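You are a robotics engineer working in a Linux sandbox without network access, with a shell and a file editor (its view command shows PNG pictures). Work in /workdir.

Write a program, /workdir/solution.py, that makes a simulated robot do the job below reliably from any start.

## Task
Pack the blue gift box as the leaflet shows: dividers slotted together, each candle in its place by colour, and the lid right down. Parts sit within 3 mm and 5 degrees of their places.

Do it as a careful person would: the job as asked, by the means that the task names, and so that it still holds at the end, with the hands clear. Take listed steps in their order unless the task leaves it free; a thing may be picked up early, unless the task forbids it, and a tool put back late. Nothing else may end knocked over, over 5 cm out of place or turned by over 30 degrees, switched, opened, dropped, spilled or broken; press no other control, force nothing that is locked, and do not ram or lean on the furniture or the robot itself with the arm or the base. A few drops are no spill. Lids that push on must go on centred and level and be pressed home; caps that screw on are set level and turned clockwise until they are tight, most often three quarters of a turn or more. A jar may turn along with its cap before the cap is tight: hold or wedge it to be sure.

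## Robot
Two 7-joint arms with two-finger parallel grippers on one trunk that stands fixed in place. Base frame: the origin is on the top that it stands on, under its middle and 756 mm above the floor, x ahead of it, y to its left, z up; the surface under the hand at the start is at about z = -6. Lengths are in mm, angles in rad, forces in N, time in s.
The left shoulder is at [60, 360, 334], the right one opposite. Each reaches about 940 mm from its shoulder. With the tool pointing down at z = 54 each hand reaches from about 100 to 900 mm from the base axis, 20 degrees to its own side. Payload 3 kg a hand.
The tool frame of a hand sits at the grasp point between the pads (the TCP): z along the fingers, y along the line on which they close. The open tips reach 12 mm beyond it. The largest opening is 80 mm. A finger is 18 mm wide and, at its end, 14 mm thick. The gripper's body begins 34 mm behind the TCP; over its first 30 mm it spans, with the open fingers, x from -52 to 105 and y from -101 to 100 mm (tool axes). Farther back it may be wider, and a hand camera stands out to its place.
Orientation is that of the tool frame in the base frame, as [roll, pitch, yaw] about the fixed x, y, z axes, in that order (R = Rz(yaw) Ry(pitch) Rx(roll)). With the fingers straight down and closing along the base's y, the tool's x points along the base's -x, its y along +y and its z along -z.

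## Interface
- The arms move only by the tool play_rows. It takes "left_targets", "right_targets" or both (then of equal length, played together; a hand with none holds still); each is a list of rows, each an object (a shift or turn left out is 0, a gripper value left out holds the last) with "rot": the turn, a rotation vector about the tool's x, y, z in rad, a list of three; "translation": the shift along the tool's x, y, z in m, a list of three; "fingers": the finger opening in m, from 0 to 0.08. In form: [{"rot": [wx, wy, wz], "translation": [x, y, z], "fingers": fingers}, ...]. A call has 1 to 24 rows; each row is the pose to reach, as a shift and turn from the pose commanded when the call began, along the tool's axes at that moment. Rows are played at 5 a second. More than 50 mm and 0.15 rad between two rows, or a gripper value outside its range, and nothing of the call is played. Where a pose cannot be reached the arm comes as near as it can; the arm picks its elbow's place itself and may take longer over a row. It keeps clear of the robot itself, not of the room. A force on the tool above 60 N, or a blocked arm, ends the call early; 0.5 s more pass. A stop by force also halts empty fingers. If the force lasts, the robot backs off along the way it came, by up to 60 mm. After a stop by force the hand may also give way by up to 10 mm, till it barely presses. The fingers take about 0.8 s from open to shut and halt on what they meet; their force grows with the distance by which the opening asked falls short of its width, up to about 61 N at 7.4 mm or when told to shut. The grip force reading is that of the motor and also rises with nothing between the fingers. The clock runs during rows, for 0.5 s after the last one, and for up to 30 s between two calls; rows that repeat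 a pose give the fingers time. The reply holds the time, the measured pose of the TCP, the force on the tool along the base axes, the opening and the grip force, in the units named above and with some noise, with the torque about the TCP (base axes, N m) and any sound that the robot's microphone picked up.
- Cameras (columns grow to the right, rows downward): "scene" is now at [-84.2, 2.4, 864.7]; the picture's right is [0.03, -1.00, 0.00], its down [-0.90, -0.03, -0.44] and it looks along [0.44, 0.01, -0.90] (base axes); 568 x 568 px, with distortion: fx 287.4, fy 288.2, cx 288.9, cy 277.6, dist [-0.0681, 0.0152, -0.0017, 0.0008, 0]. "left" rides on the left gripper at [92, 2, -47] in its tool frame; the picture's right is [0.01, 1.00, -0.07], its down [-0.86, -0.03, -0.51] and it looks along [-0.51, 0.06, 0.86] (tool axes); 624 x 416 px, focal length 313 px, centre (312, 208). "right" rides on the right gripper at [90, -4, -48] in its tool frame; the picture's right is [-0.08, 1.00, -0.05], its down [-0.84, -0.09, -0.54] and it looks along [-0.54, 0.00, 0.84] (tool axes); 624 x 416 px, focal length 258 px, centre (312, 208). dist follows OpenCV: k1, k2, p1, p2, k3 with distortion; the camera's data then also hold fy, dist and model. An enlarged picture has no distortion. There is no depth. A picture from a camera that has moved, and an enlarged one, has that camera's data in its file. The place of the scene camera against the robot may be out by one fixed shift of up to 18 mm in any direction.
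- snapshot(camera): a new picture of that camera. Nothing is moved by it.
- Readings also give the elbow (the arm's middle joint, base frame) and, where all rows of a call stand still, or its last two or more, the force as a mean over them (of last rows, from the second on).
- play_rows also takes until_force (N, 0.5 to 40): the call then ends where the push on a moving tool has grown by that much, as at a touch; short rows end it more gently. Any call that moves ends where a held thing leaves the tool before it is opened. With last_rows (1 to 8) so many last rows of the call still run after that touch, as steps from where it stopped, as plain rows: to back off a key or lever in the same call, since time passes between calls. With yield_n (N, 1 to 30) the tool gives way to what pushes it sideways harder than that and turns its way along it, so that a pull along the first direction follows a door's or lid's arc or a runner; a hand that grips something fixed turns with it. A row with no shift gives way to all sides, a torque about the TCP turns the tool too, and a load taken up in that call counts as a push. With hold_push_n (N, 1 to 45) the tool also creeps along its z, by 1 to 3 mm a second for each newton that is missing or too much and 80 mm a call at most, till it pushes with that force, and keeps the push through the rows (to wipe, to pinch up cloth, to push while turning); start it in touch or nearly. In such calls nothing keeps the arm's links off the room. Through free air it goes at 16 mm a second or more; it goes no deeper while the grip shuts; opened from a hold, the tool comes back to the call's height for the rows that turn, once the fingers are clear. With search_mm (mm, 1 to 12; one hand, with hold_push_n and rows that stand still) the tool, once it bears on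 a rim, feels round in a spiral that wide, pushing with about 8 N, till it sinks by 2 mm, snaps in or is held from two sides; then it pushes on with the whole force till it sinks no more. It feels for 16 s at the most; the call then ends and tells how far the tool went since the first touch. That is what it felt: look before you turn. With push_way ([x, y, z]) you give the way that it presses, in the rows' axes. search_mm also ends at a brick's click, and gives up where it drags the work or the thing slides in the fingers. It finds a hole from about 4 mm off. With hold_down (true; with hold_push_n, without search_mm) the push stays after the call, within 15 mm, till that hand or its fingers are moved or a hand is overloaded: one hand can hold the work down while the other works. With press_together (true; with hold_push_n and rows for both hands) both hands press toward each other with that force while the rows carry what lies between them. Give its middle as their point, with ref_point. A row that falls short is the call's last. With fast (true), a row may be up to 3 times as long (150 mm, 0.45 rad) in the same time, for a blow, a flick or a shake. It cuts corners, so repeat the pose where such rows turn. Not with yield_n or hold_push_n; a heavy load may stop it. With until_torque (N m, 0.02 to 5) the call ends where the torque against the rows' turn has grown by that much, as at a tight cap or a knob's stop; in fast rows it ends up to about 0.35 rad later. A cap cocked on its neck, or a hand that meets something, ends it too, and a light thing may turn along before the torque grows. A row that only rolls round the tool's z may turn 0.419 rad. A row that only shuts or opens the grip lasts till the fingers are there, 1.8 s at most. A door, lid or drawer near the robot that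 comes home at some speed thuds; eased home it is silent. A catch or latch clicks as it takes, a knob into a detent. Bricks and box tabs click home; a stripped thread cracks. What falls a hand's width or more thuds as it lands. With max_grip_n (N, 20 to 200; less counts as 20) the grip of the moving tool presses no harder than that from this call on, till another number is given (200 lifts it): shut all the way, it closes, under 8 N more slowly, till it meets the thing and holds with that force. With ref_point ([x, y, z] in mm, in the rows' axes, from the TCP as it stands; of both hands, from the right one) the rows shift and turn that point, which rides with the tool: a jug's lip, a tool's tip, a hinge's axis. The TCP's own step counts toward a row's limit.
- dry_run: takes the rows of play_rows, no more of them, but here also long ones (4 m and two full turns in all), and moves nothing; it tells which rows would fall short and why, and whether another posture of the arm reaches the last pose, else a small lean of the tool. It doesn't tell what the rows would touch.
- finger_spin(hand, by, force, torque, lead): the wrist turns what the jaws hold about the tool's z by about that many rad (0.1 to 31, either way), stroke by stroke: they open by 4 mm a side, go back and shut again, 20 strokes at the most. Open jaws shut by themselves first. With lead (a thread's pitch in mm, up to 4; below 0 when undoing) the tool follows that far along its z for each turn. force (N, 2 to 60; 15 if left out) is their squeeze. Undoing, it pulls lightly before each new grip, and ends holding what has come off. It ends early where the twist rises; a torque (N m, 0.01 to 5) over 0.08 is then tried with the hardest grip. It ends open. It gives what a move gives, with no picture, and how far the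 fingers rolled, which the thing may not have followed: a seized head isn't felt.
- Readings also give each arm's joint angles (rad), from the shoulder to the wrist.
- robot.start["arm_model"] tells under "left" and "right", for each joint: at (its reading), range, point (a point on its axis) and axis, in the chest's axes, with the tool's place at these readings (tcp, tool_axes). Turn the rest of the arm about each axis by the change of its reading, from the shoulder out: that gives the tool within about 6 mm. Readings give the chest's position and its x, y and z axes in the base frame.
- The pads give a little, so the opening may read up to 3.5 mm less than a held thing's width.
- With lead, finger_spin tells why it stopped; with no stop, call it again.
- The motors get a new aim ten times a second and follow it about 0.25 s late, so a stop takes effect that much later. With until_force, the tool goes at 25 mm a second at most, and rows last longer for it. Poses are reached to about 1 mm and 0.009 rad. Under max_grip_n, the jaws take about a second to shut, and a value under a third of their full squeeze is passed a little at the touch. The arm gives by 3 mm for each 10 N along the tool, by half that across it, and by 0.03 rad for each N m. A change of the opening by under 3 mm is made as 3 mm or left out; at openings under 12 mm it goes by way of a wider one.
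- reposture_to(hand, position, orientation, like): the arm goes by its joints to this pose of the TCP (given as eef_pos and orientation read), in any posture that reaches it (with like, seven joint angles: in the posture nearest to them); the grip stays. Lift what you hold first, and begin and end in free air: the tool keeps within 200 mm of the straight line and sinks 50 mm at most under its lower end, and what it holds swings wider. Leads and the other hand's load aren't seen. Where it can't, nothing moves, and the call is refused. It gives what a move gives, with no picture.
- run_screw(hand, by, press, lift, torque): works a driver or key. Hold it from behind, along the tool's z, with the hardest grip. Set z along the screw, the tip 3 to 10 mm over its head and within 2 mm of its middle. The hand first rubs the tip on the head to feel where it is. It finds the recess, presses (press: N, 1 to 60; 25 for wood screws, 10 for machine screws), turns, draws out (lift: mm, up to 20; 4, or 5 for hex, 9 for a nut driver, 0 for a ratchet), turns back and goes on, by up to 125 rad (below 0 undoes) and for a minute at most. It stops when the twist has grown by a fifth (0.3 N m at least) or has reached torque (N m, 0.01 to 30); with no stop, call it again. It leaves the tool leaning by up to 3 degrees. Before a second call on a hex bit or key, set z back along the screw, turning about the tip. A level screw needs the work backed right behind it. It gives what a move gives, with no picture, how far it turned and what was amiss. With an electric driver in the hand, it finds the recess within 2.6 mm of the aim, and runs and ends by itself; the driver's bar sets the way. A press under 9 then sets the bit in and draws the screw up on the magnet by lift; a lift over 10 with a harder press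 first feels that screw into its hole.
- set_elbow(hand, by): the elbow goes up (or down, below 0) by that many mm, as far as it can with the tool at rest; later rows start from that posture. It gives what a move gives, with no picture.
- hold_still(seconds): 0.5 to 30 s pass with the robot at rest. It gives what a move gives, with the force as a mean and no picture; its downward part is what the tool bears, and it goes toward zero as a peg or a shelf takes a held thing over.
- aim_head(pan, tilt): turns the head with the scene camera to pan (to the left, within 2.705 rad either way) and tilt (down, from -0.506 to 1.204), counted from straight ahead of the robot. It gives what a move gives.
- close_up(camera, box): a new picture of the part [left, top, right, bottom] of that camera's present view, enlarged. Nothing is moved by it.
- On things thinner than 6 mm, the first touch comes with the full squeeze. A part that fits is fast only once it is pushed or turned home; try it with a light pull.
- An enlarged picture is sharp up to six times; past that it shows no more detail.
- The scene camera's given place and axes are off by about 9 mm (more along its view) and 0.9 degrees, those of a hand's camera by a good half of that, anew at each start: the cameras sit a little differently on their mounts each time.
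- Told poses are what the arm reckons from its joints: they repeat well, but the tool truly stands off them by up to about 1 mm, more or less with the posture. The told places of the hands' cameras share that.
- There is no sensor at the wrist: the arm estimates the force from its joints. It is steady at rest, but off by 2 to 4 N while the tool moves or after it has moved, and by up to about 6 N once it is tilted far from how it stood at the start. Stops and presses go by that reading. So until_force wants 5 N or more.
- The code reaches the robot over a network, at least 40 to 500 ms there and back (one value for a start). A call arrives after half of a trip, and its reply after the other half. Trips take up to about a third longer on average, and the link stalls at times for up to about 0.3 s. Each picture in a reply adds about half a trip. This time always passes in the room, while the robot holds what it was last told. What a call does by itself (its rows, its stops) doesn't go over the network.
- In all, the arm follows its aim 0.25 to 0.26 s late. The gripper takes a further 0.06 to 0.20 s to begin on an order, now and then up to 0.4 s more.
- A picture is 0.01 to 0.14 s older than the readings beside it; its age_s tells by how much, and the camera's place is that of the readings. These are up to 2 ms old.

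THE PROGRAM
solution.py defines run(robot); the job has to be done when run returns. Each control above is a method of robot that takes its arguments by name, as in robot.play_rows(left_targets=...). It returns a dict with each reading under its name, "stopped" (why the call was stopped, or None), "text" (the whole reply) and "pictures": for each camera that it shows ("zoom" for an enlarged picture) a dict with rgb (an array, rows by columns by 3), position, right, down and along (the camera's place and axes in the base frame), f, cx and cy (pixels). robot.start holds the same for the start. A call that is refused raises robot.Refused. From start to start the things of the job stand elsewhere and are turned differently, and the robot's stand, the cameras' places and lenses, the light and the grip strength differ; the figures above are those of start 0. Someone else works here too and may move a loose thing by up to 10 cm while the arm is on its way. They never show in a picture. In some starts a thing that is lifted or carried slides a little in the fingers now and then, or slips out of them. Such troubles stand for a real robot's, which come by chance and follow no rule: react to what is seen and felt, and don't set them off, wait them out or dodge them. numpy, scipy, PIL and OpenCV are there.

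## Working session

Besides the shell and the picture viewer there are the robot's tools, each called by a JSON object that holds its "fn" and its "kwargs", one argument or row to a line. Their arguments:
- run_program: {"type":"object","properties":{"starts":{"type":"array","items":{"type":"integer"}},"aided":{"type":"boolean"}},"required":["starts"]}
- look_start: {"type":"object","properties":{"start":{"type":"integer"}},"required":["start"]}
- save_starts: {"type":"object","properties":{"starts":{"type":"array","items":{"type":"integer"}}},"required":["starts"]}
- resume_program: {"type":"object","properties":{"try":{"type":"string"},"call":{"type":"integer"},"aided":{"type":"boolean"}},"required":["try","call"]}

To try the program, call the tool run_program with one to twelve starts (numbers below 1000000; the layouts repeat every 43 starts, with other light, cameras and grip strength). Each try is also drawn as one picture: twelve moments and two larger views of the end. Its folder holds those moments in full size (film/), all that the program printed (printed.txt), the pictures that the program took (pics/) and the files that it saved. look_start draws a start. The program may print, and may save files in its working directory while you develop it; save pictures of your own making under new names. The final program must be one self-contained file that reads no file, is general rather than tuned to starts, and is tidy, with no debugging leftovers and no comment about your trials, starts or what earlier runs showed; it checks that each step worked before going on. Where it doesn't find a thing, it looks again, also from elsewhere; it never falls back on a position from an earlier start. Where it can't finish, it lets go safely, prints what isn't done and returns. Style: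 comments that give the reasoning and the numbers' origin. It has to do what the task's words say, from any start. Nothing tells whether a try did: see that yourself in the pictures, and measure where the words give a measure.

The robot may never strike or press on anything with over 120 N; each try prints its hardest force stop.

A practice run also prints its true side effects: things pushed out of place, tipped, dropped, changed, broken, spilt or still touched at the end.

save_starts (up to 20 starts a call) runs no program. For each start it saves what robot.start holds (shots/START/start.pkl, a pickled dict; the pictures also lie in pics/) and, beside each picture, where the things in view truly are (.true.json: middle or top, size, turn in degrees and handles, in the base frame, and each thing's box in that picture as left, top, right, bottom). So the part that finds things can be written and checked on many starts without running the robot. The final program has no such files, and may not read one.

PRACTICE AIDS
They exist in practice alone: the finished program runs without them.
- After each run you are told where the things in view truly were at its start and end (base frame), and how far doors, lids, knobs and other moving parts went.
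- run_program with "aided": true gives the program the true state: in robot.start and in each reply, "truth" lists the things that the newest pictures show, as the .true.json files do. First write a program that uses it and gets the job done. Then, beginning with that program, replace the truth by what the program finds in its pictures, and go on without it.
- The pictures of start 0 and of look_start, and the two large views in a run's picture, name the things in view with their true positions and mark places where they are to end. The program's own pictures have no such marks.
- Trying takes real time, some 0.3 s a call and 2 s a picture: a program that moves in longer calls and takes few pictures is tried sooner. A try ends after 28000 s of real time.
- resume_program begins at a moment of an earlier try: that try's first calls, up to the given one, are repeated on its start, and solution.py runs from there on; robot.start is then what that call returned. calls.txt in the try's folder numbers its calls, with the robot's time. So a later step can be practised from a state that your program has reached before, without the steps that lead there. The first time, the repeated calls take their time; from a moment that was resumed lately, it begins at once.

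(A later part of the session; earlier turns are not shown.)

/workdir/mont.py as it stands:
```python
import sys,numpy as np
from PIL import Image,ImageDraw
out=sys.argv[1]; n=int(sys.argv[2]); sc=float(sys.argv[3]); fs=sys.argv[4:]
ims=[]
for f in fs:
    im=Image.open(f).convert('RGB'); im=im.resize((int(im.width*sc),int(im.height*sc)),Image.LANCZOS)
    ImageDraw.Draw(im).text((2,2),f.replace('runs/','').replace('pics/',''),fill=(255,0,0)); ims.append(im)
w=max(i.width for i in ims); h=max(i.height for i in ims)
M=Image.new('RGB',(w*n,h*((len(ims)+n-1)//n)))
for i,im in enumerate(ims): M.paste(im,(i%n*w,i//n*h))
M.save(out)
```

{"fn": "run_program", "kwargs": {
  "starts": [5],
  "aided": true
}}

```text
start 5: the program ran to its end; ended at 7 s after 11 calls; force stops 1, the hardest at 108 N; side effects: none; picture: runs/005_start5/film.png
truly, at the start (base frame, mm): gift box middle [355.0, -92.0, 17.0], turned 136.0 degrees; long divider middle [307.0, 255.0, 29.0], turned 72.0 degrees; short divider middle [350.0, 242.0, 29.0], turned 72.0 degrees; short divider middle [392.0, 228.0, 29.0], turned 72.0 degrees; cream votive middle [564.0, 370.0, 19.0], turned -18.0 degrees; purple votive middle [198.0, -406.0, 38.0], turned -65.0 degrees; yellow votive middle [593.0, 242.0, 19.0], turned -112.0 degrees; yellow votive middle [220.0, -307.0, 38.0], turned -170.0 degrees; purple votive middle [386.0, 360.0, 39.0], turned -1.0 degrees; cream votive middle [171.0, -206.0, 20.0], turned 85.0 degrees; gift box lid middle [400.0, -346.0, 42.0], turned 83.0 degrees; yellow t-shirt middle [637.0, -7.0, 45.0], its own corners (two of the hem, then the upper outer ends) [[545.0, 45.0, 1.0], [574.0, 24.0, 1.0], [536.0, -36.0, 30.0], [539.0, -23.0,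 3.0]], the middle of its top edge [693.0, -35.0, 78.0], 12% lying open; divider board middle [388.0, 230.0, 11.0], turned -108.0 degrees; gift box leaflet middle [592.0, -419.0, 132.0], turned -96.0 degrees; lid board middle [338.0, -341.0, 4.0], turned -101.0 degrees
truly, at the end (base frame, mm): gift box middle [355.0, -92.0, 17.0], turned 136.0 degrees; long divider middle [307.0, 255.0, 29.0], turned 72.0 degrees; short divider middle [350.0, 242.0, 29.0], turned 72.0 degrees; short divider middle [392.0, 228.0, 29.0], turned 72.0 degrees; cream votive middle [564.0, 370.0, 19.0], turned -18.0 degrees; yellow votive middle [593.0, 242.0, 19.0], turned -112.0 degrees; yellow votive middle [220.0, -307.0, 38.0], turned -170.0 degrees; purple votive middle [386.0, 360.0, 39.0], turned -1.0 degrees; cream votive middle [171.0, -206.0, 20.0], turned 85.0 degrees; gift box lid middle [400.0, -346.0, 42.0], turned 83.0 degrees
7.36 times; it has an f, cx and cy of its own [144, 280, 219, 318] {'position': array([-83. ,  -9.8, 865.9]), 'right': array([-0.1156, -0.9933, -0.001 ]), 'down': array([-0.8838,  0.1034, -0.4564]), 'along': array([ 0.4534, -0.0518, -0.8898]), 'f': 2405.9, 'cx': 1103.7, 'cy': 116.6, 'age_s': 0.038} (568, 568, 3)
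11.26 times; it has an f, cx and cy of its own [125, 207, 173, 254] {'position': array([-83. ,  -9.8, 865.9]), 'right': array([-0.1157, -0.9933, -0.001 ]), 'down': array([-0.8837,  0.1034, -0.4564]), 'along': array([ 0.4534, -0.0519, -0.8898]), 'f': 3680.5, 'cx': 1915.8, 'cy': 812.0, 'age_s': 0.035} (568, 568, 3)
12.15 times; it has an f, cx and cy of its own [331, 305, 375, 351] {'position': array([-83. ,  -9.8, 865.9]), 'right': array([-0.1157, -0.9933, -0.001 ]), 'down': array([-0.8837,  0.1034, -0.4564]), 'along': array([ 0.4534, -0.0519, -0.8898]), 'f': 3974.1, 'cx': -468.1, 'cy': -344.9, 'age_s': 0.022} (568, 568, 3)
2.72 times; it has an f, cx and cy of its own [313, 105, 510, 240] {'position': array([-83. ,  -9.7, 865.9]), 'right': array([-0.1158, -0.9933, -0.001 ]), 'down': array([-0.8837,  0.1035, -0.4564]), 'along': array([ 0.4534, -0.052 , -0.8898]), 'f': 888.5, 'cx': -58.4, 'cy': 579.1, 'age_s': 0.028} (568, 568, 3)
```

```bash
cd /workdir; python3 mont.py m.png 3 1 runs/005_start5/pics/003*.png runs/005_start5/pics/*zoom.png
```

```text
Traceback (most recent call last):
  File "/workdir/mont.py", line 6, in <module>
    im=Image.open(f).convert('RGB'); im=im.resize((int(im.width*sc),int(im.height*sc)),Image.LANCZOS)
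       ~~~~~~~~~~^^^
FileNotFoundError: [Errno 2] No such file or directory: 'runs/005_start5/pics/003*.png'
```

View /workdir/m.png

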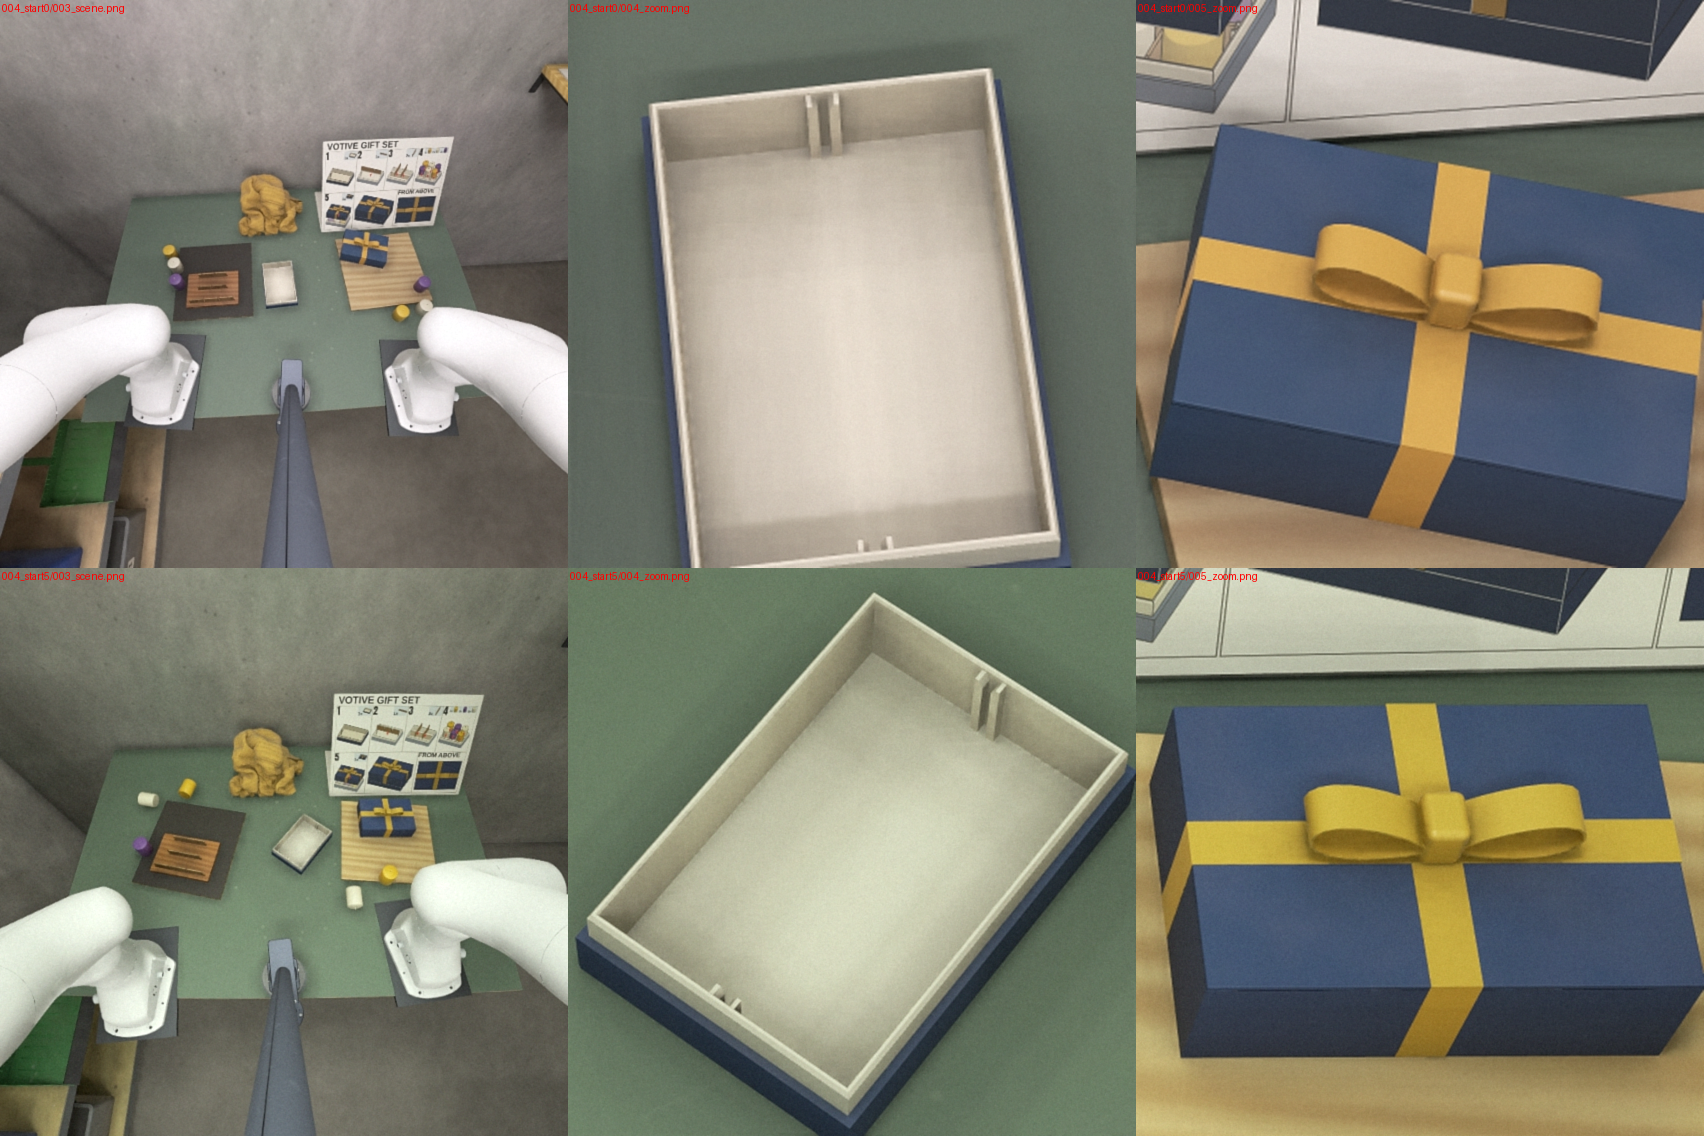

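```bash
cd /workdir; cat runs/005_start5/calls.txt; ls runs/005_start5/pics runs/005_start5/film; python3 mont.py m.png 3 1 runs/005_start5/pics/00[1-9]_scene.png runs/005_start5/pics/*zoom.png; python3 mont.py m2.png 4 0.6 runs/005_start5/film/*
```

```text
1 3.9 s reposture_to
2 5.6 s reposture_to
3 5.7 s snapshot
4 5.9 s close_up
5 6.0 s close_up
6 6.1 s close_up
7 6.2 s close_up
8 6.4 s close_up
9 6.5 s close_up
10 6.6 s close_up
11 6.8 s close_up
runs/005_start5/film:
00_0s.png
01_0s.png
02_6s.png
03_6s.png
04_6s.png
05_6s.png
06_6s.png
07_6s.png
08_6s.png
09_6s.png
10_7s.png
11_7s.png

runs/005_start5/pics:
000_left.json
000_left.png
000_right.json
000_right.png
000_scene.json
000_scene.png
004_scene.json
004_scene.png
005_zoom.json
005_zoom.png
006_zoom.json
006_zoom.png
007_zoom.json
007_zoom.png
008_zoom.json
008_zoom.png
009_zoom.json
009_zoom.png
010_zoom.json
010_zoom.png
011_zoom.json
011_zoom.png
012_zoom.json
012_zoom.png
```

View /workdir/m.png

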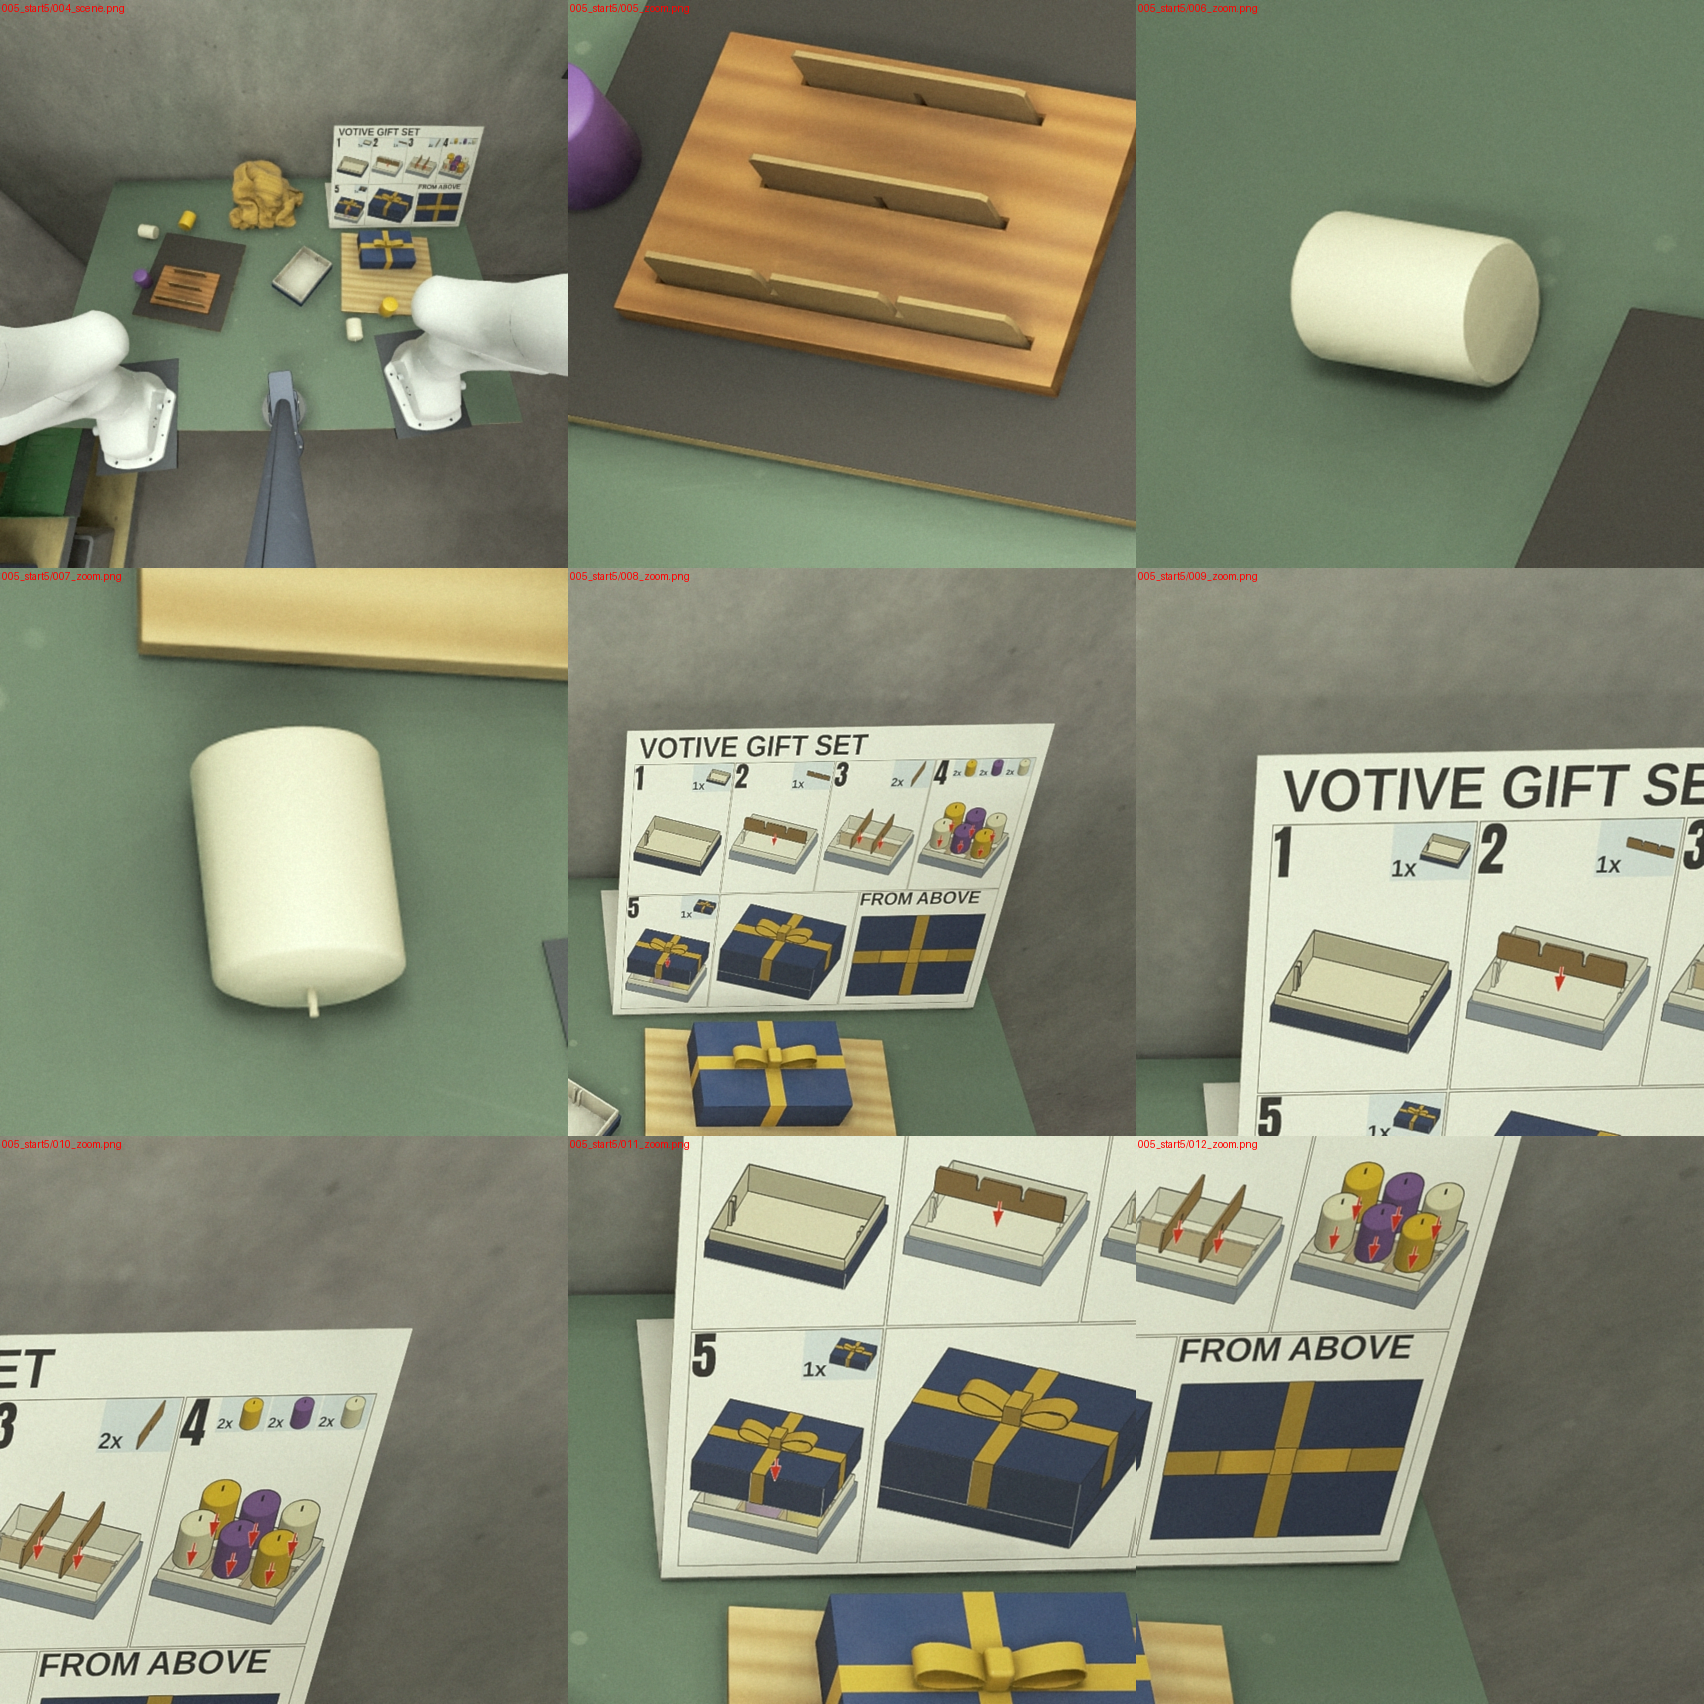

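View /workdir/runs/005_start5/film.png

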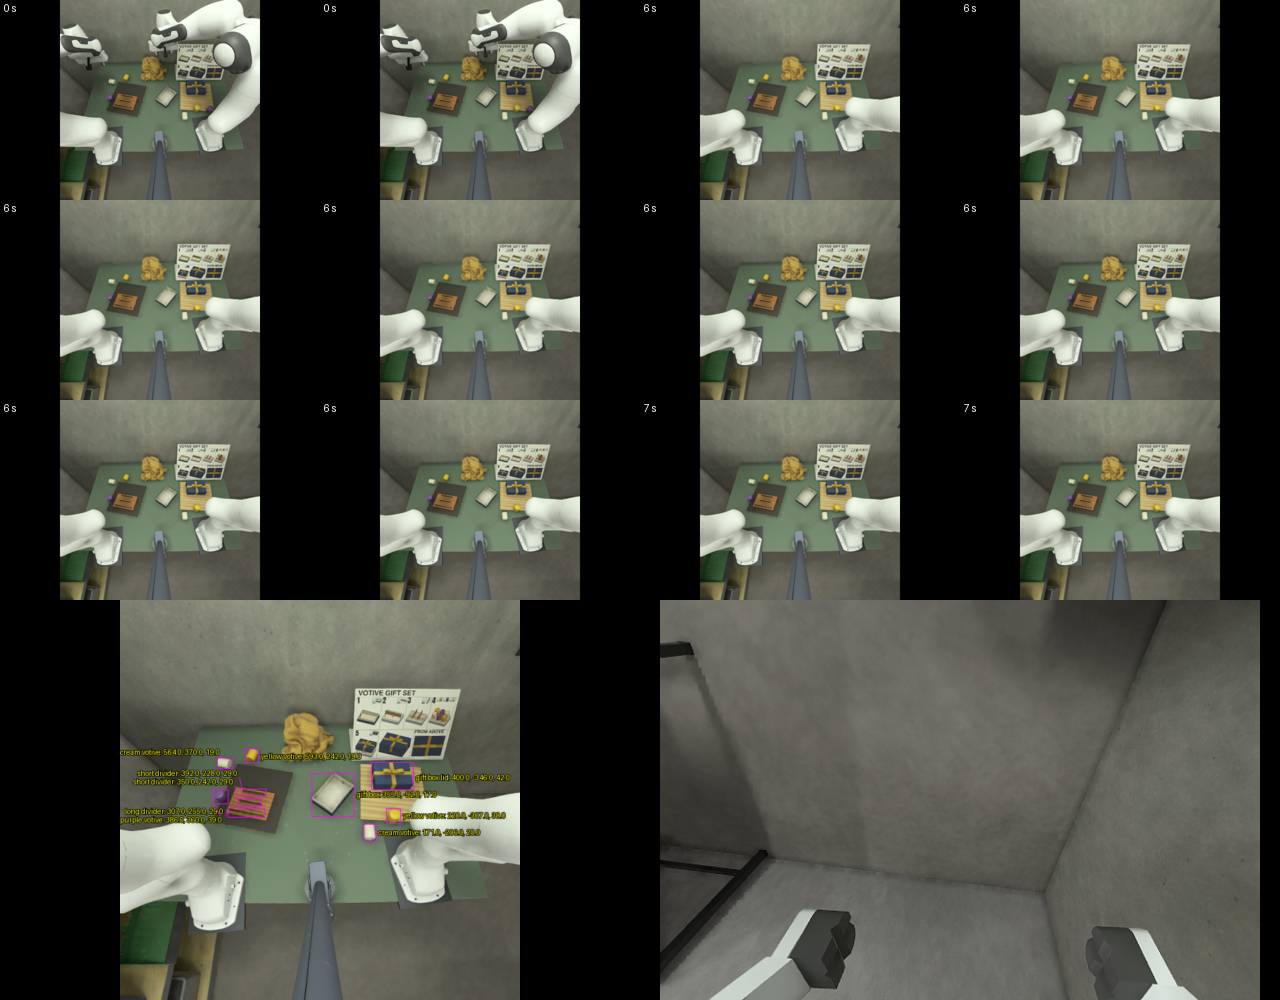

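```bash
mkdir -p /workdir/dev; cd /workdir; cat > dev/kin0.py <<'E'
import numpy as np, pickle
from scipy.spatial.transform import Rotation as Rot
def rotm(v):
    return Rot.from_rotvec(v).as_matrix()
class Kin:
    def __init__(s,m,chest):
        s.q0=np.array(m['at']); s.lo,s.hi=np.array(m['range']).T
        s.pt=np.array(m['point'])+chest; s.ax=np.array(m['axis']); s.ax/=np.linalg.norm(s.ax,axis=1)[:,None]
        s.tcp=np.array(m['tcp'])+chest; s.R0=Rot.from_matrix(np.array(m['tool_axes']).T).as_matrix()
        s.K=np.array([[[0,-a[2],a[1]],[a[2],0,-a[0]],[-a[1],a[0],0]] for a in s.ax]); s.K2=s.K@s.K
    def fk(s,q):
        q=np.atleast_2d(q); n=len(q); d=q-s.q0
        R=np.tile(np.eye(3),(n,1,1)); t=np.zeros((n,3)); P=np.zeros((n,7,3)); A=np.zeros((n,7,3))
        for i in range(7):
            P[:,i]=R@s.pt[i]+t; A[:,i]=R@s.ax[i]
            R=R@(np.eye(3)+np.sin(d[:,i,None,None])*s.K[i]+(1-np.cos(d[:,i,None,None]))*s.K2[i])
            t=P[:,i]-R@s.pt[i]
        return R@s.tcp+t,R@s.R0,P,A
    def ik(s,p,R,q,it=60,margin=0.03):
        q=np.array(np.atleast_2d(q),float)
        for _ in range(it):
            pp,RR,P,A=s.fk(q)
            e=np.hstack([(p-pp)/300,Rot.from_matrix(R@RR.transpose(0,2,1)).as_rotvec()])
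            J=np.concatenate([np.cross(A,pp[:,None]-P)/300,A],2).transpose(0,2,1)
            for k in range(2):
                dq=(J.transpose(0,2,1)@np.linalg.solve(J@J.transpose(0,2,1)+1e-3*np.eye(6),e[...,None]))[...,0]
                lock=((q<=s.lo+margin+1e-9)&(dq<0))|((q>=s.hi-margin-1e-9)&(dq>0))
                J=J*~lock[:,None,:]
            dq*=np.minimum(1,0.4/(np.abs(dq).max(1,keepdims=True)+1e-9))
            q=np.clip(q+dq,s.lo+margin,s.hi-margin)
        return q,np.linalg.norm(e,axis=1)
def down(yaw): return rotm([0,0,yaw])@np.diag([-1.,1,-1])
if __name__=='__main__':
    np.set_printoptions(precision=2,suppress=True,linewidth=200)
    d=pickle.load(open('shots/0/start.pkl','rb'))
    k=Kin(d['arm_model']['right'],np.array(d['chest position']))
    rng=np.random.default_rng(0)
    for r in (115,140,160,180,200,220,240,260,280,300):
        q,e=k.ik(np.array([60+r,-360,45.]),down(np.pi/2),rng.uniform(k.lo,k.hi,(300,7)))
        ok=q[e<2e-3]; print(r,len(ok))
        if len(ok):
            P=k.fk(ok)[2]; o=np.argsort(-P[:,3,2])
            for i in o[[0,len(o)//3,-1]]: print('   ',ok[i],P[i,3],P[i,4])
E
python3 dev/kin0.py; python3 - <<'E'
import re,numpy as np
L={}
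for l in open('/workdir/truth_all.txt'):
    m=re.match(r'\s+(.*?) \[(.*?)\]',l)
    if m:
        c=np.array(eval(m[2])); n=m[1].split()[-1] if 'votive' in m[1] else m[1]
        d=sorted([np.hypot(c[0]-60,c[1]-360),np.hypot(c[0]-60,c[1]+360)])
        L.setdefault(n,[]).append((int(d[0]),int(d[1])))
for n in ('votive','long divider','gift box lid','gift box'): print(n,sorted(L[n])[:70])
E
```

```text
115 0
140 37
    [-0.34  0.13 -0.    3.01 -2.58 -0.    0.67] [ 177.25 -401.23  636.02] [ 255.01 -428.75  252.03]
    [-0.34  0.13 -0.    3.01 -2.58 -0.    0.67] [ 177.25 -401.23  636.02] [ 255.01 -428.75  252.03]
    [-0.14  0.15 -0.05  2.97 -2.83 -0.03  1.07] [ 187.62 -381.79  633.85] [ 277.39 -402.04  252.03]
160 94
    [-0.41  0.13 -0.    3.01 -2.32 -0.    0.34] [ 173.88 -409.76  636.02] [ 249.39 -442.97  252.03]
    [ 0.41  0.13  0.    3.01  2.32 -0.   -3.48] [ 173.92 -310.13  636.02] [ 249.48 -277.04  252.03]
    [ 0.05  0.18  0.11  2.91  2.83 -0.06  2.04] [ 196.19 -343.95  630.43] [ 298.72 -320.48  252.03]
180 92
    [-0.44  0.13 -0.    3.01 -2.09 -0.    0.08] [ 172.61 -412.57  636.02] [ 247.24 -447.7   252.03]
    [ 0.44  0.13  0.    3.01  2.09 -0.   -3.22] [ 172.63 -307.29  636.02] [ 247.33 -272.29  252.03]
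    [-0.01  0.21  0.14  2.85  2.83 -0.1   2.01] [ 204.66 -349.02  626.63] [ 319.62 -322.33  252.03]
200 89
    [ 0.43  0.13  0.    3.01  1.86 -0.   -3.  ] [ 172.82 -307.69  636.02] [ 247.61 -272.88  252.03]
    [ 0.43  0.13  0.    3.01  1.86 -0.   -3.  ] [ 172.82 -307.68  636.02] [ 247.61 -272.88  252.03]
    [-0.05  0.23  0.17  2.79  2.83 -0.13  1.99] [ 213.15 -353.62  622.42] [ 340.35 -323.91  252.03]
220 162
    [-0.28  0.14 -0.13  3.01 -1.63 -0.02 -0.35] [ 176.57 -403.98  635.89] [ 250.07 -442.71  252.03]
    [-2.41 -0.14  2.83  3.01  1.65  0.04 -2.79] [ 168.4  -295.96  635.41] [ 249.54 -277.4   251.58]
    [-1.01  0.58  1.24  2.99  1.48 -0.55 -2.86] [ 229.95 -483.51  584.06] [ 256.   -275.35  252.03]
240 188
    [-0.37  0.13  0.    3.01 -1.37  0.   -0.56] [ 175.93 -404.81  636.02] [ 252.96 -434.3   252.02]
    [-0.13  0.3   0.25  2.67  2.77 -0.2   2.04] [ 229.74 -362.2   613.05] [ 378.6  -320.25  252.03]
    [-1.17 -0.95  1.86  3.01  1.77  0.92 -2.58] [ 26.84 -79.53 498.22] [ 253.05 -285.62  252.03]
260 168
    [-0.31  0.13  0.    3.01 -1.08  0.   -0.79] [ 178.61 -397.14  636.02] [ 257.36 -421.7   252.03]
    [-0.17  0.33  0.28  2.61  2.75 -0.24  2.05] [ 238.31 -367.01  607.57] [ 398.32 -319.69  252.03]
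    [-0.96 -1.7   1.99  3.    2.    1.64 -2.39] [-56.77 -63.8  260.55] [ 260.28 -295.44  252.03]
280 176
    [-0.2   0.13  0.    3.01 -0.7   0.   -1.08] [ 181.76 -385.02  636.02] [ 262.56 -401.62  252.03]
    [-0.19  0.36  0.29  2.54  2.76 -0.27  2.03] [ 247.05 -371.21  601.54] [ 419.1  -321.24  252.03]
    [-1.05 -1.7   1.94  2.93  1.96  1.62 -2.43] [-28.   -53.18 264.05] [ 282.35 -293.58  252.03]
300 172
    [-0.02  0.14  0.    2.99 -0.06  0.01 -1.53] [ 186.17 -362.53  635.24] [ 272.18 -363.96  252.03]
    [-0.2   0.4   0.3   2.48  2.75 -0.31  2.02] [ 255.74 -375.47  595.03] [ 439.38 -321.82  252.03]
    [-1.13 -1.7   1.91  2.87  1.93  1.61 -2.45] [ -1.92 -46.25 266.9 ] [ 303.79 -292.36  252.03]
votive [(114, 715), (124, 714), (130, 708), (137, 628), (139, 637), (143, 682), (143, 717), (144, 606), (145, 587), (145, 778), (148, 729), (148, 733), (148, 742), (152, 626), (157, 659), (158, 668), (162, 705), (164, 755), (166, 612), (167, 582), (168, 685), (173, 629), (177, 710), (178, 630), (179, 611), (180, 670), (182, 644), (185, 604), (185, 748), (186, 785), (187, 627), (188, 717), (189, 576), (193, 702), (193, 746), (201, 789), (201, 802), (202, 606), (203, 656), (204, 565), (204, 589), (206, 689), (208, 653), (210, 661), (211, 573), (211, 608), (214, 663), (214, 753), (220, 774), (220, 856), (221, 826), (222, 716), (224, 577), (225, 764), (226, 773), (226, 813), (228, 567), (229, 573), (229, 750), (230, 695), (232, 678), (234, 517), (238, 634), (239, 570), (240, 547), (240, 569), (241, 597), (246, 635), (247, 588), (249, 551)]
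long divider [(160, 724), (174, 692), (182, 789), (186, 625), (189, 694), (190, 637), (190, 762), (192, 618), (192, 743), (193, 665), (201, 693), (201, 730), (202, 681), (206, 809), (207, 788), (217, 708), (221, 589), (224, 713), (227, 657), (228, 718), (229, 644), (230, 748), (241, 709), (241, 712), (248, 690), (251, 659), (254, 611), (257, 621), (263, 677), (268, 662)]
gift box lid [(303, 720), (306, 706), (306, 761), (316, 708), (321, 673), (322, 712), (326, 768), (327, 786), (331, 568), (332, 680), (332, 739), (336, 775), (339, 781), (340, 783), (356, 714), (368, 736), (371, 810), (373, 657), (373, 677), (376, 600), (393, 612), (398, 725), (400, 609), (400, 739), (405, 805), (407, 688), (409, 767), (410, 758), (412, 716), (420, 718), (437, 755)]
gift box [(312, 548), (341, 559), (350, 447), (358, 526), (362, 501), (372, 468), (376, 516), (390, 474), (396, 639), (398, 539), (399, 436), (407, 463), (410, 552), (414, 487), (417, 449), (418, 499), (418, 500), (426, 520), (434, 461), (438, 488), (445, 497), (446, 468), (455, 489), (466, 527), (467, 570), (468, 514), (476, 491), (477, 487), (481, 529), (493, 516), (500, 502)]
```

```bash
cd /workdir; sed '/^if __name__/,$d' dev/kin0.py > solution.py; cat >> solution.py <<'E'
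import cv2, time
np.set_printoptions(precision=2,suppress=True,linewidth=200)
def proj(p,X):
    R=np.array([p['right'],p['down'],p['along']])
    K=np.array([[p['f'],0,p['cx']],[0,p.get('fy',p['f']),p['cy']],[0,0,1]])
    Y=(np.array(X,float)-p['position'])@R.T
    return cv2.projectPoints(Y.reshape(-1,3),np.zeros(3),np.zeros(3),K,np.array(p.get('dist',np.zeros(5)),float))[0].reshape(-1,2)
def run(robot):
    S=robot.start; last=dict(S); log=[]
    K={h:Kin(S['arm_model'][h],np.array(S['chest position'])) for h in ('left','right')}
    def pose(h): return np.array(last[h+'_eef_pos']),Rot.from_euler('xyz',last[h+'_orientation']).as_matrix()
    def call(n,**k):
        t=time.time(); r=getattr(robot,n)(**k); last.update(r)
        print('  ',n,'real %.1f'%(time.time()-t),'t',r.get('time'),'pics',list(r.get('pictures',{})),r['stopped'])
        if r.get('pictures'): log.append(dict(last))
        return r
    def go(h,p,R):
        q0=np.array(last[h+'_joint angles']); k=K[h]
        q,e=k.ik(np.array(p,float),R,np.vstack([q0,q0+np.random.randn(30,7)*.7])); q=q[e<2e-3]; q=q[np.argmin(np.linalg.norm(q-q0,axis=1))]
        r=call('reposture_to',hand=h,position=list(map(float,p)),orientation=Rot.from_matrix(R).as_euler('xyz').tolist(),like=q.tolist())
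        pp,RR=pose(h); qq=np.array(last[h+'_joint angles'])
        print('go',q,qq-q,pp-p,Rot.from_matrix(RR@R.T).as_rotvec()*1000,'fk err',k.fk(qq)[0][0]-pp)
    def zoom(X,w):
        u=proj(S['pictures']['scene'],X)[0]; r=call('close_up',camera='scene',box=[u[0]-w,u[1]-w,u[0]+w,u[1]+w]); return r
    go('left',[400,450,350],down(0))
    go('right',[380,-200,380],down(0))
    v=np.array([.6,0,-.8]); z=np.array([0,1.,0])
    for y in (v,np.cross(z,v)):
        R=np.array([np.cross(y,z),y,z]).T
        go('right',[300,0,350],R)
        r=zoom([300,-100,350],110); zoom([300,-15,350],45)
    print(r.keys())
    r=call('play_rows',right_targets=[{'fingers':0.0}]); print(r['text']); zoom([300,-15,350],45)
    r=call('snapshot',camera='right'); print(r.keys())
    r=call('dry_run',right_targets=[{'translation':[0,0,0.3]},{'translation':[0,0,0.9]}]); print({k:v for k,v in r.items() if k!='truth'})
    r=call('dry_run',right_targets=[{'translation':[0,0,0.03]}]); print({k:v for k,v in r.items() if k!='truth'})
    go('right',[330,0,200],down(0))
    r=call('play_rows',right_targets=[{'fingers':0.08}])
    for d in ([0,0,0],[0,0,40],[.3,0,0],[.3,0,0],[-.3,0,0],[-.3,0,0],[0,.5,0],[0,-.5,0],[0,0,1],[0,0,-1],[0,30,0],[0,0,0]):
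        p0,R0=pose('right'); call('play_rows',right_targets=[{'translation':(np.array(d)/1000).tolist()}]); p1,R1=pose('right')
        print(d,R0.T@(p1-p0),Rot.from_matrix(R0.T@R1).as_rotvec()*1000,last['right_ft_force'])
    for i in range(3):
        call('hold_still',seconds=.5); print(last['right_eef_pos'],last['right_orientation'],last['right_ft_force'])
    pickle.dump(log,open('log.pkl','wb'))
E
```

```text
(no output)
```

{"fn": "run_program", "kwargs": {
  "starts": [0]
}}

```text
start 0: the program ran to its end; ended at 34 s after 30 calls; force stops 0; side effects: none; picture: runs/006_start0/film.png
truly, at the start (base frame, mm): gift box middle [330.0, 46.0, 11.0], turned -172.0 degrees; long divider middle [262.0, 252.0, 22.0], turned 96.0 degrees; short divider middle [305.0, 257.0, 22.0], turned 96.0 degrees; short divider middle [348.0, 261.0, 22.0], turned 96.0 degrees; purple votive middle [330.0, -409.0, 33.0], turned 140.0 degrees; cream votive middle [376.0, 387.0, 32.0], turned -93.0 degrees; yellow votive middle [431.0, 419.0, 21.0], turned -80.0 degrees; yellow votive middle [235.0, -329.0, 21.0], turned -56.0 degrees; cream votive middle [256.0, -405.0, 21.0], turned 78.0 degrees; purple votive middle [317.0, 370.0, 32.0], turned -25.0 degrees; gift box lid middle [462.0, -236.0, 36.0], turned -101.0 degrees; gift box leaflet middle [663.0, -294.0, 126.0], turned -84.0 degrees; yellow t-shirt middle [626.0, 97.0, 39.0], its own corners (two of the hem, then the upper outer ends) [[525.0, 130.0, -5.0], [558.0, 115.0, -5.0], [533.0, 49.0, 24.0], [533.0, 62.0, -3.0]], the middle of its top edge [686.0, 80.0, 72.0], 12% lying open; lid board middle [398.0, -295.0, -1.0], turned -82.0 degrees; divider board middle [343.0, 261.0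, 5.0], turned -84.0 degrees
truly, at the end (base frame, mm): gift box middle [330.0, 46.0, 11.0], turned -172.0 degrees; long divider middle [262.0, 252.0, 22.0], turned 96.0 degrees; short divider middle [305.0, 257.0, 22.0], turned 96.0 degrees; short divider middle [348.0, 261.0, 22.0], turned 96.0 degrees; purple votive middle [330.0, -409.0, 33.0], turned 140.0 degrees; cream votive middle [376.0, 387.0, 32.0], turned -93.0 degrees; yellow votive middle [431.0, 419.0, 21.0], turned -80.0 degrees; yellow votive middle [235.0, -329.0, 21.0], turned -56.0 degrees; cream votive middle [256.0, -405.0, 21.0], turned 78.0 degrees; purple votive middle [317.0, 370.0, 32.0], turned -25.0 degrees; gift box lid middle [462.0, -236.0, 36.0], turned -101.0 degrees; divider board middle [343.0, 261.0, 5.0], turned -84.0 degrees; yellow t-shirt middle [626.0, 97.0, 39.0], its own corners (two of the hem, then the upper outer ends) [[525.0, 130.0, -5.0], [558.0, 115.0, -5.0], [533.0, 49.0, 24.0], [533.0, 62.0, -3.0]], the middle of its top edge [686.0, 80.0, 72.0], 12% lying open; lid board middle [398.0, -295.0, -1.0], turned -82.0 degrees

head pan, tilt: [0.033, 1.112]
   close_up real 0.7 t None pics ['zoom'] None
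   snapshot real 0.8 t None pics ['right'] None
dict_keys(['stopped', 'text', 'taken', 'pictures'])
   dry_run real 0.2 t None pics [] None
{'stopped': None, 'text': 'right hand would fall short: row 1, 2 (row 1: joint 1 at its end (1 is at the shoulder); short by 64.0 mm and 0.0 rad; no clear posture reaches the last pose from here)', 'right hand would fall short': 'row 1, 2 (row 1: joint 1 at its end (1 is at the shoulder); short by 64.0 mm and 0.0 rad; no clear posture reaches the last pose from here)', 'pictures': {}}
   dry_run real 0.1 t None pics [] None
{'stopped': None, 'text': 'every row is in reach', 'every row is in reach': '', 'pictures': {}}
   reposture_to real 3.1 t 18.7 pics [] None
go [ 2.43 -0.94 -1.47  2.45 -1.07  1.15  1.67] [-0.01  0.08 -0.    0.    0.06 -0.06 -0.03] [0.2 0.3 0.2] [ 0.59  2.   -1.59] fk err [0.46 0.33 0.17]
   play_rows real 1.1 t 20.6 pics [] None
   play_rows real 0.4 t 21.4 pics [] None
[0, 0, 0] [ 0.   0.  -0.1] [0. 0. 0.] [-1.6, 0.7, -0.8]
   play_rows real 0.5 t 22.2 pics [] None
[0, 0, 40] [ 0.42 -0.42 39.6 ] [0. 0. 0.] [-0.7, 2.0, -1.4]
   play_rows real 0.4 t 23.0 pics [] None
[0.3, 0, 0] [-0.2 -0.4  0.2] [0. 0. 0.] [-0.1, 1.6, -1.5]
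   play_rows real 0.5 t 23.8 pics [] None
[0.3, 0, 0] [ 0.   0.  -0.1] [0. 0. 0.] [-0.1, 1.6, -1.4]
   play_rows real 0.7 t 24.6 pics [] None
[-0.3, 0, 0] [-0.  -0.   0.1] [0. 0. 0.] [-0.2, 1.6, -1.4]
   play_rows real 0.5 t 25.4 pics [] None
[-0.3, 0, 0] [0. 0. 0.] [0. 0. 0.] [-0.2, 1.6, -1.5]
   play_rows real 0.5 t 26.2 pics [] None
[0, 0.5, 0] [-0.2  1.4  0.1] [0. 0. 0.] [-0.8, 2.4, -1.3]
   play_rows real 0.5 t 27.0 pics [] None
[0, -0.5, 0] [ 0.1 -1.3  0.1] [0. 0. 0.] [-0.6, 2.0, -1.9]
   play_rows real 0.5 t 27.9 pics [] None
[0, 0, 1] [0.1 0.2 1.1] [0. 0. 0.] [-0.4, 2.6, -1.5]
   play_rows real 0.5 t 28.7 pics [] None
[0, 0, -1] [ 0.  -0.2 -1.1] [0. 0. 0.] [-0.9, 2.8, -1.6]
   play_rows real 0.5 t 29.5 pics [] None
[0, 30, 0] [-0.35 30.3   0.12] [ 2.19  1.   -0.  ] [-2.2, 1.6, -2.0]
   play_rows real 0.7 t 30.3 pics [] None
[0, 0, 0] [ 0.2 -0.2  0. ] [-2.19 -1.    0.  ] [-1.7, 2.0, -2.0]
   hold_still real 0.6 t 31.4 pics [] None
[329.9, 29.7, 159.9] [3.141, -0.002, 3.14] [-1.7, 2.0, -2.0]
   hold_still real 0.6 t 32.5 pics [] None
[329.9, 29.7, 159.9] [3.141, -0.002, 3.14] [-1.6, 2.0, -2.0]
   hold_still real 0.6 t 33.6 pics [] None
[329.9, 29.7, 159.9] [3.141, -0.002, 3.14] [-1.7, 2.0, -1.9]
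```

```bash
cd /workdir; grep -v "^left_\|^chest\|^head" runs/006_start0/printed.txt | cut -c1-600 | head -60; ls runs/006_start0/pics | grep png | tr '\n' ' '; python3 mont.py m.png 3 1 runs/006_start0/pics/*zoom.png
```

```text
   reposture_to real 1.2 t 2.0 pics [] None
go [ 0.   -0.65 -0.23  2.62 -0.15  1.16 -0.12] [-0.02 -0.    0.02  0.    0.01 -0.   -0.01] [-0.7 -0.2  0.5] [1.59 0.   1.59] fk err [0.44 0.15 0.4 ]
   reposture_to real 0.9 t 3.7 pics [] None
go [ 0.2  -0.65  0.22  2.54  0.14  1.24  0.33] [-0.  0.  0. -0.  0.  0. -0.] [0.2 0.  0.1] [ 1.59 -0.   -1.59] fk err [0.08 0.2  0.4 ]
   reposture_to real 1.9 t 7.2 pics [] None
go [ 0.59 -0.49  0.09  2.9   2.12  1.17  1.56] [-0.01  0.    0.01 -0.    0.01  0.01 -0.  ] [ 0.4  0.1 -0.1] [ 3.84  1.49 -2.13] fk err [0.53 0.02 0.53]
   close_up real 0.8 t None pics ['zoom'] None
   close_up real 0.5 t None pics ['zoom'] None
   reposture_to real 1.9 t 10.7 pics [] None
go [ 2.05 -1.37 -1.28  2.67  2.37  0.06  2.05] [-0.    0.    0.    0.   -0.02  0.01  0.02] [-0.1 -0.2 -0.5] [ 3.49 -2.29 -0.63] fk err [ 0.4  -0.02  0.51]
   close_up real 0.6 t None pics ['zoom'] None
   close_up real 0.6 t None pics ['zoom'] None
dict_keys(['stopped', 'text', '2.50 times; it has an f, cx and cy of its own', 'pictures'])
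   play_rows real 0.9 t 12.8 pics [] None
time: 12.8
right_eef_pos: [300.3, -0.4, 349.5]
right_orientation: [-1.566, 0.924, 0.002]
right_ft_force: [3.0, 4.8, -2.6]
right_mean force: [2.93, 4.82, -2.52]
right_torque: [0.01, -0.3, 0.48]
right_finger_gap: 0.0
right_gripper_force: 47.0
right_joint angles: [2.046, -1.363, -1.279, 2.672, 2.356, 0.066, 2.063]
right_elbow: [269.0, -595.0, 423.1]
right joints allow a turn about the tool's z of: [0.698, -6.283]
   close_up real 0.7 t None pics ['zoom'] None
   snapshot real 0.8 t None pics ['right'] None
dict_keys(['stopped', 'text', 'taken', 'pictures'])
   dry_run real 0.2 t None pics [] None
{'stopped': None, 'text': 'right hand would fall short: row 1, 2 (row 1: joint 1 at its end (1 is at the shoulder); short by 64.0 mm and 0.0 rad; no clear posture reaches the last pose from here)', 'right hand would fall short': 'row 1, 2 (row 1: joint 1 at its end (1 is at the shoulder); short by 64.0 mm and 0.0 rad; no clear posture reaches the last pose from here)', 'pictures': {}}
   dry_run real 0.1 t None pics [] None
{'stopped': None, 'text': 'every row is in reach', 'every row is in reach': '', 'pictures': {}}
   reposture_to real 3.1 t 18.7 pics [] None
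go [ 2.43 -0.94 -1.47  2.45 -1.07  1.15  1.67] [-0.01  0.08 -0.    0.    0.06 -0.06 -0.03] [0.2 0.3 0.2] [ 0.59  2.   -1.59] fk err [0.46 0.33 0.17]
   play_rows real 1.1 t 20.6 pics [] None
   play_rows real 0.4 t 21.4 pics [] None
[0, 0, 0] [ 0.   0.  -0.1] [0. 0. 0.] [-1.6, 0.7, -0.8]
   play_rows real 0.5 t 22.2 pics [] None
[0, 0, 40] [ 0.42 -0.42 39.6 ] [0. 0. 0.] [-0.7, 2.0, -1.4]
   play_rows real 0.4 t 23.0 pics [] None
[0.3, 0, 0] [-0.2 -0.4  0.2] [0. 0. 0.] [-0.1, 1.6, -1.5]
   play_rows real 0.5 t 23.8 pics [] None
[0.3, 0, 0] [ 0.   0.  -0.1] [0. 0. 0.] [-0.1, 1.6, -1.4]
   play_rows real 0.7 t 24.6 pics [] None
[-0.3, 0, 0] [-0.  -0.   0.1] [0. 0. 0.] [-0.2, 1.6, -1.4]
   play_rows real 0.5 t 25.4 pics [] None
[-0.3, 0, 0] [0. 0. 0.] [0. 0. 0.] [-0.2, 1.6, -1.5]
   play_rows real 0.5 t 26.2 pics [] None
[0, 0.5, 0] [-0.2  1.4  0.1] [0. 0. 0.] [-0.8, 2.4, -1.3]
   play_rows real 0.5 t 27.0 pics [] None
[0, -0.5, 0] [ 0.1 -1.3  0.1] [0. 0. 0.] [-0.6, 2.0, -1.9]
   play_rows real 0.5 t 27.9 pics [] None
[0, 0, 1] [0.1 0.2 1.1] [0. 0. 0.] [-0.4, 2.6, -1.5]
   play_rows real 0.5 t 28.7 pics [] None
[0, 0, -1] [ 0.  -0.2 -1.1] [0. 0. 0.] [-0.9, 2.8, -1.6]
   play_rows real 0.5 t 29.5 pics [] None
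[0, 30, 0] [-0.35 30.3   0.12] [ 2.19  1.   -0.  ] [-2.2, 1.6, -2.0]
   play_rows real 0.7 t 30.3 pics [] None
[0, 0, 0] [ 0.2 -0.2  0. ] [-2.19 -1.    0.  ] [-1.7, 2.0, -2.0]
   hold_still real 0.6 t 31.4 pics [] None
000_left.png 000_right.png 000_scene.png 005_zoom.png 006_zoom.png 008_zoom.png 009_zoom.png 012_zoom.png 013_right.png 
```

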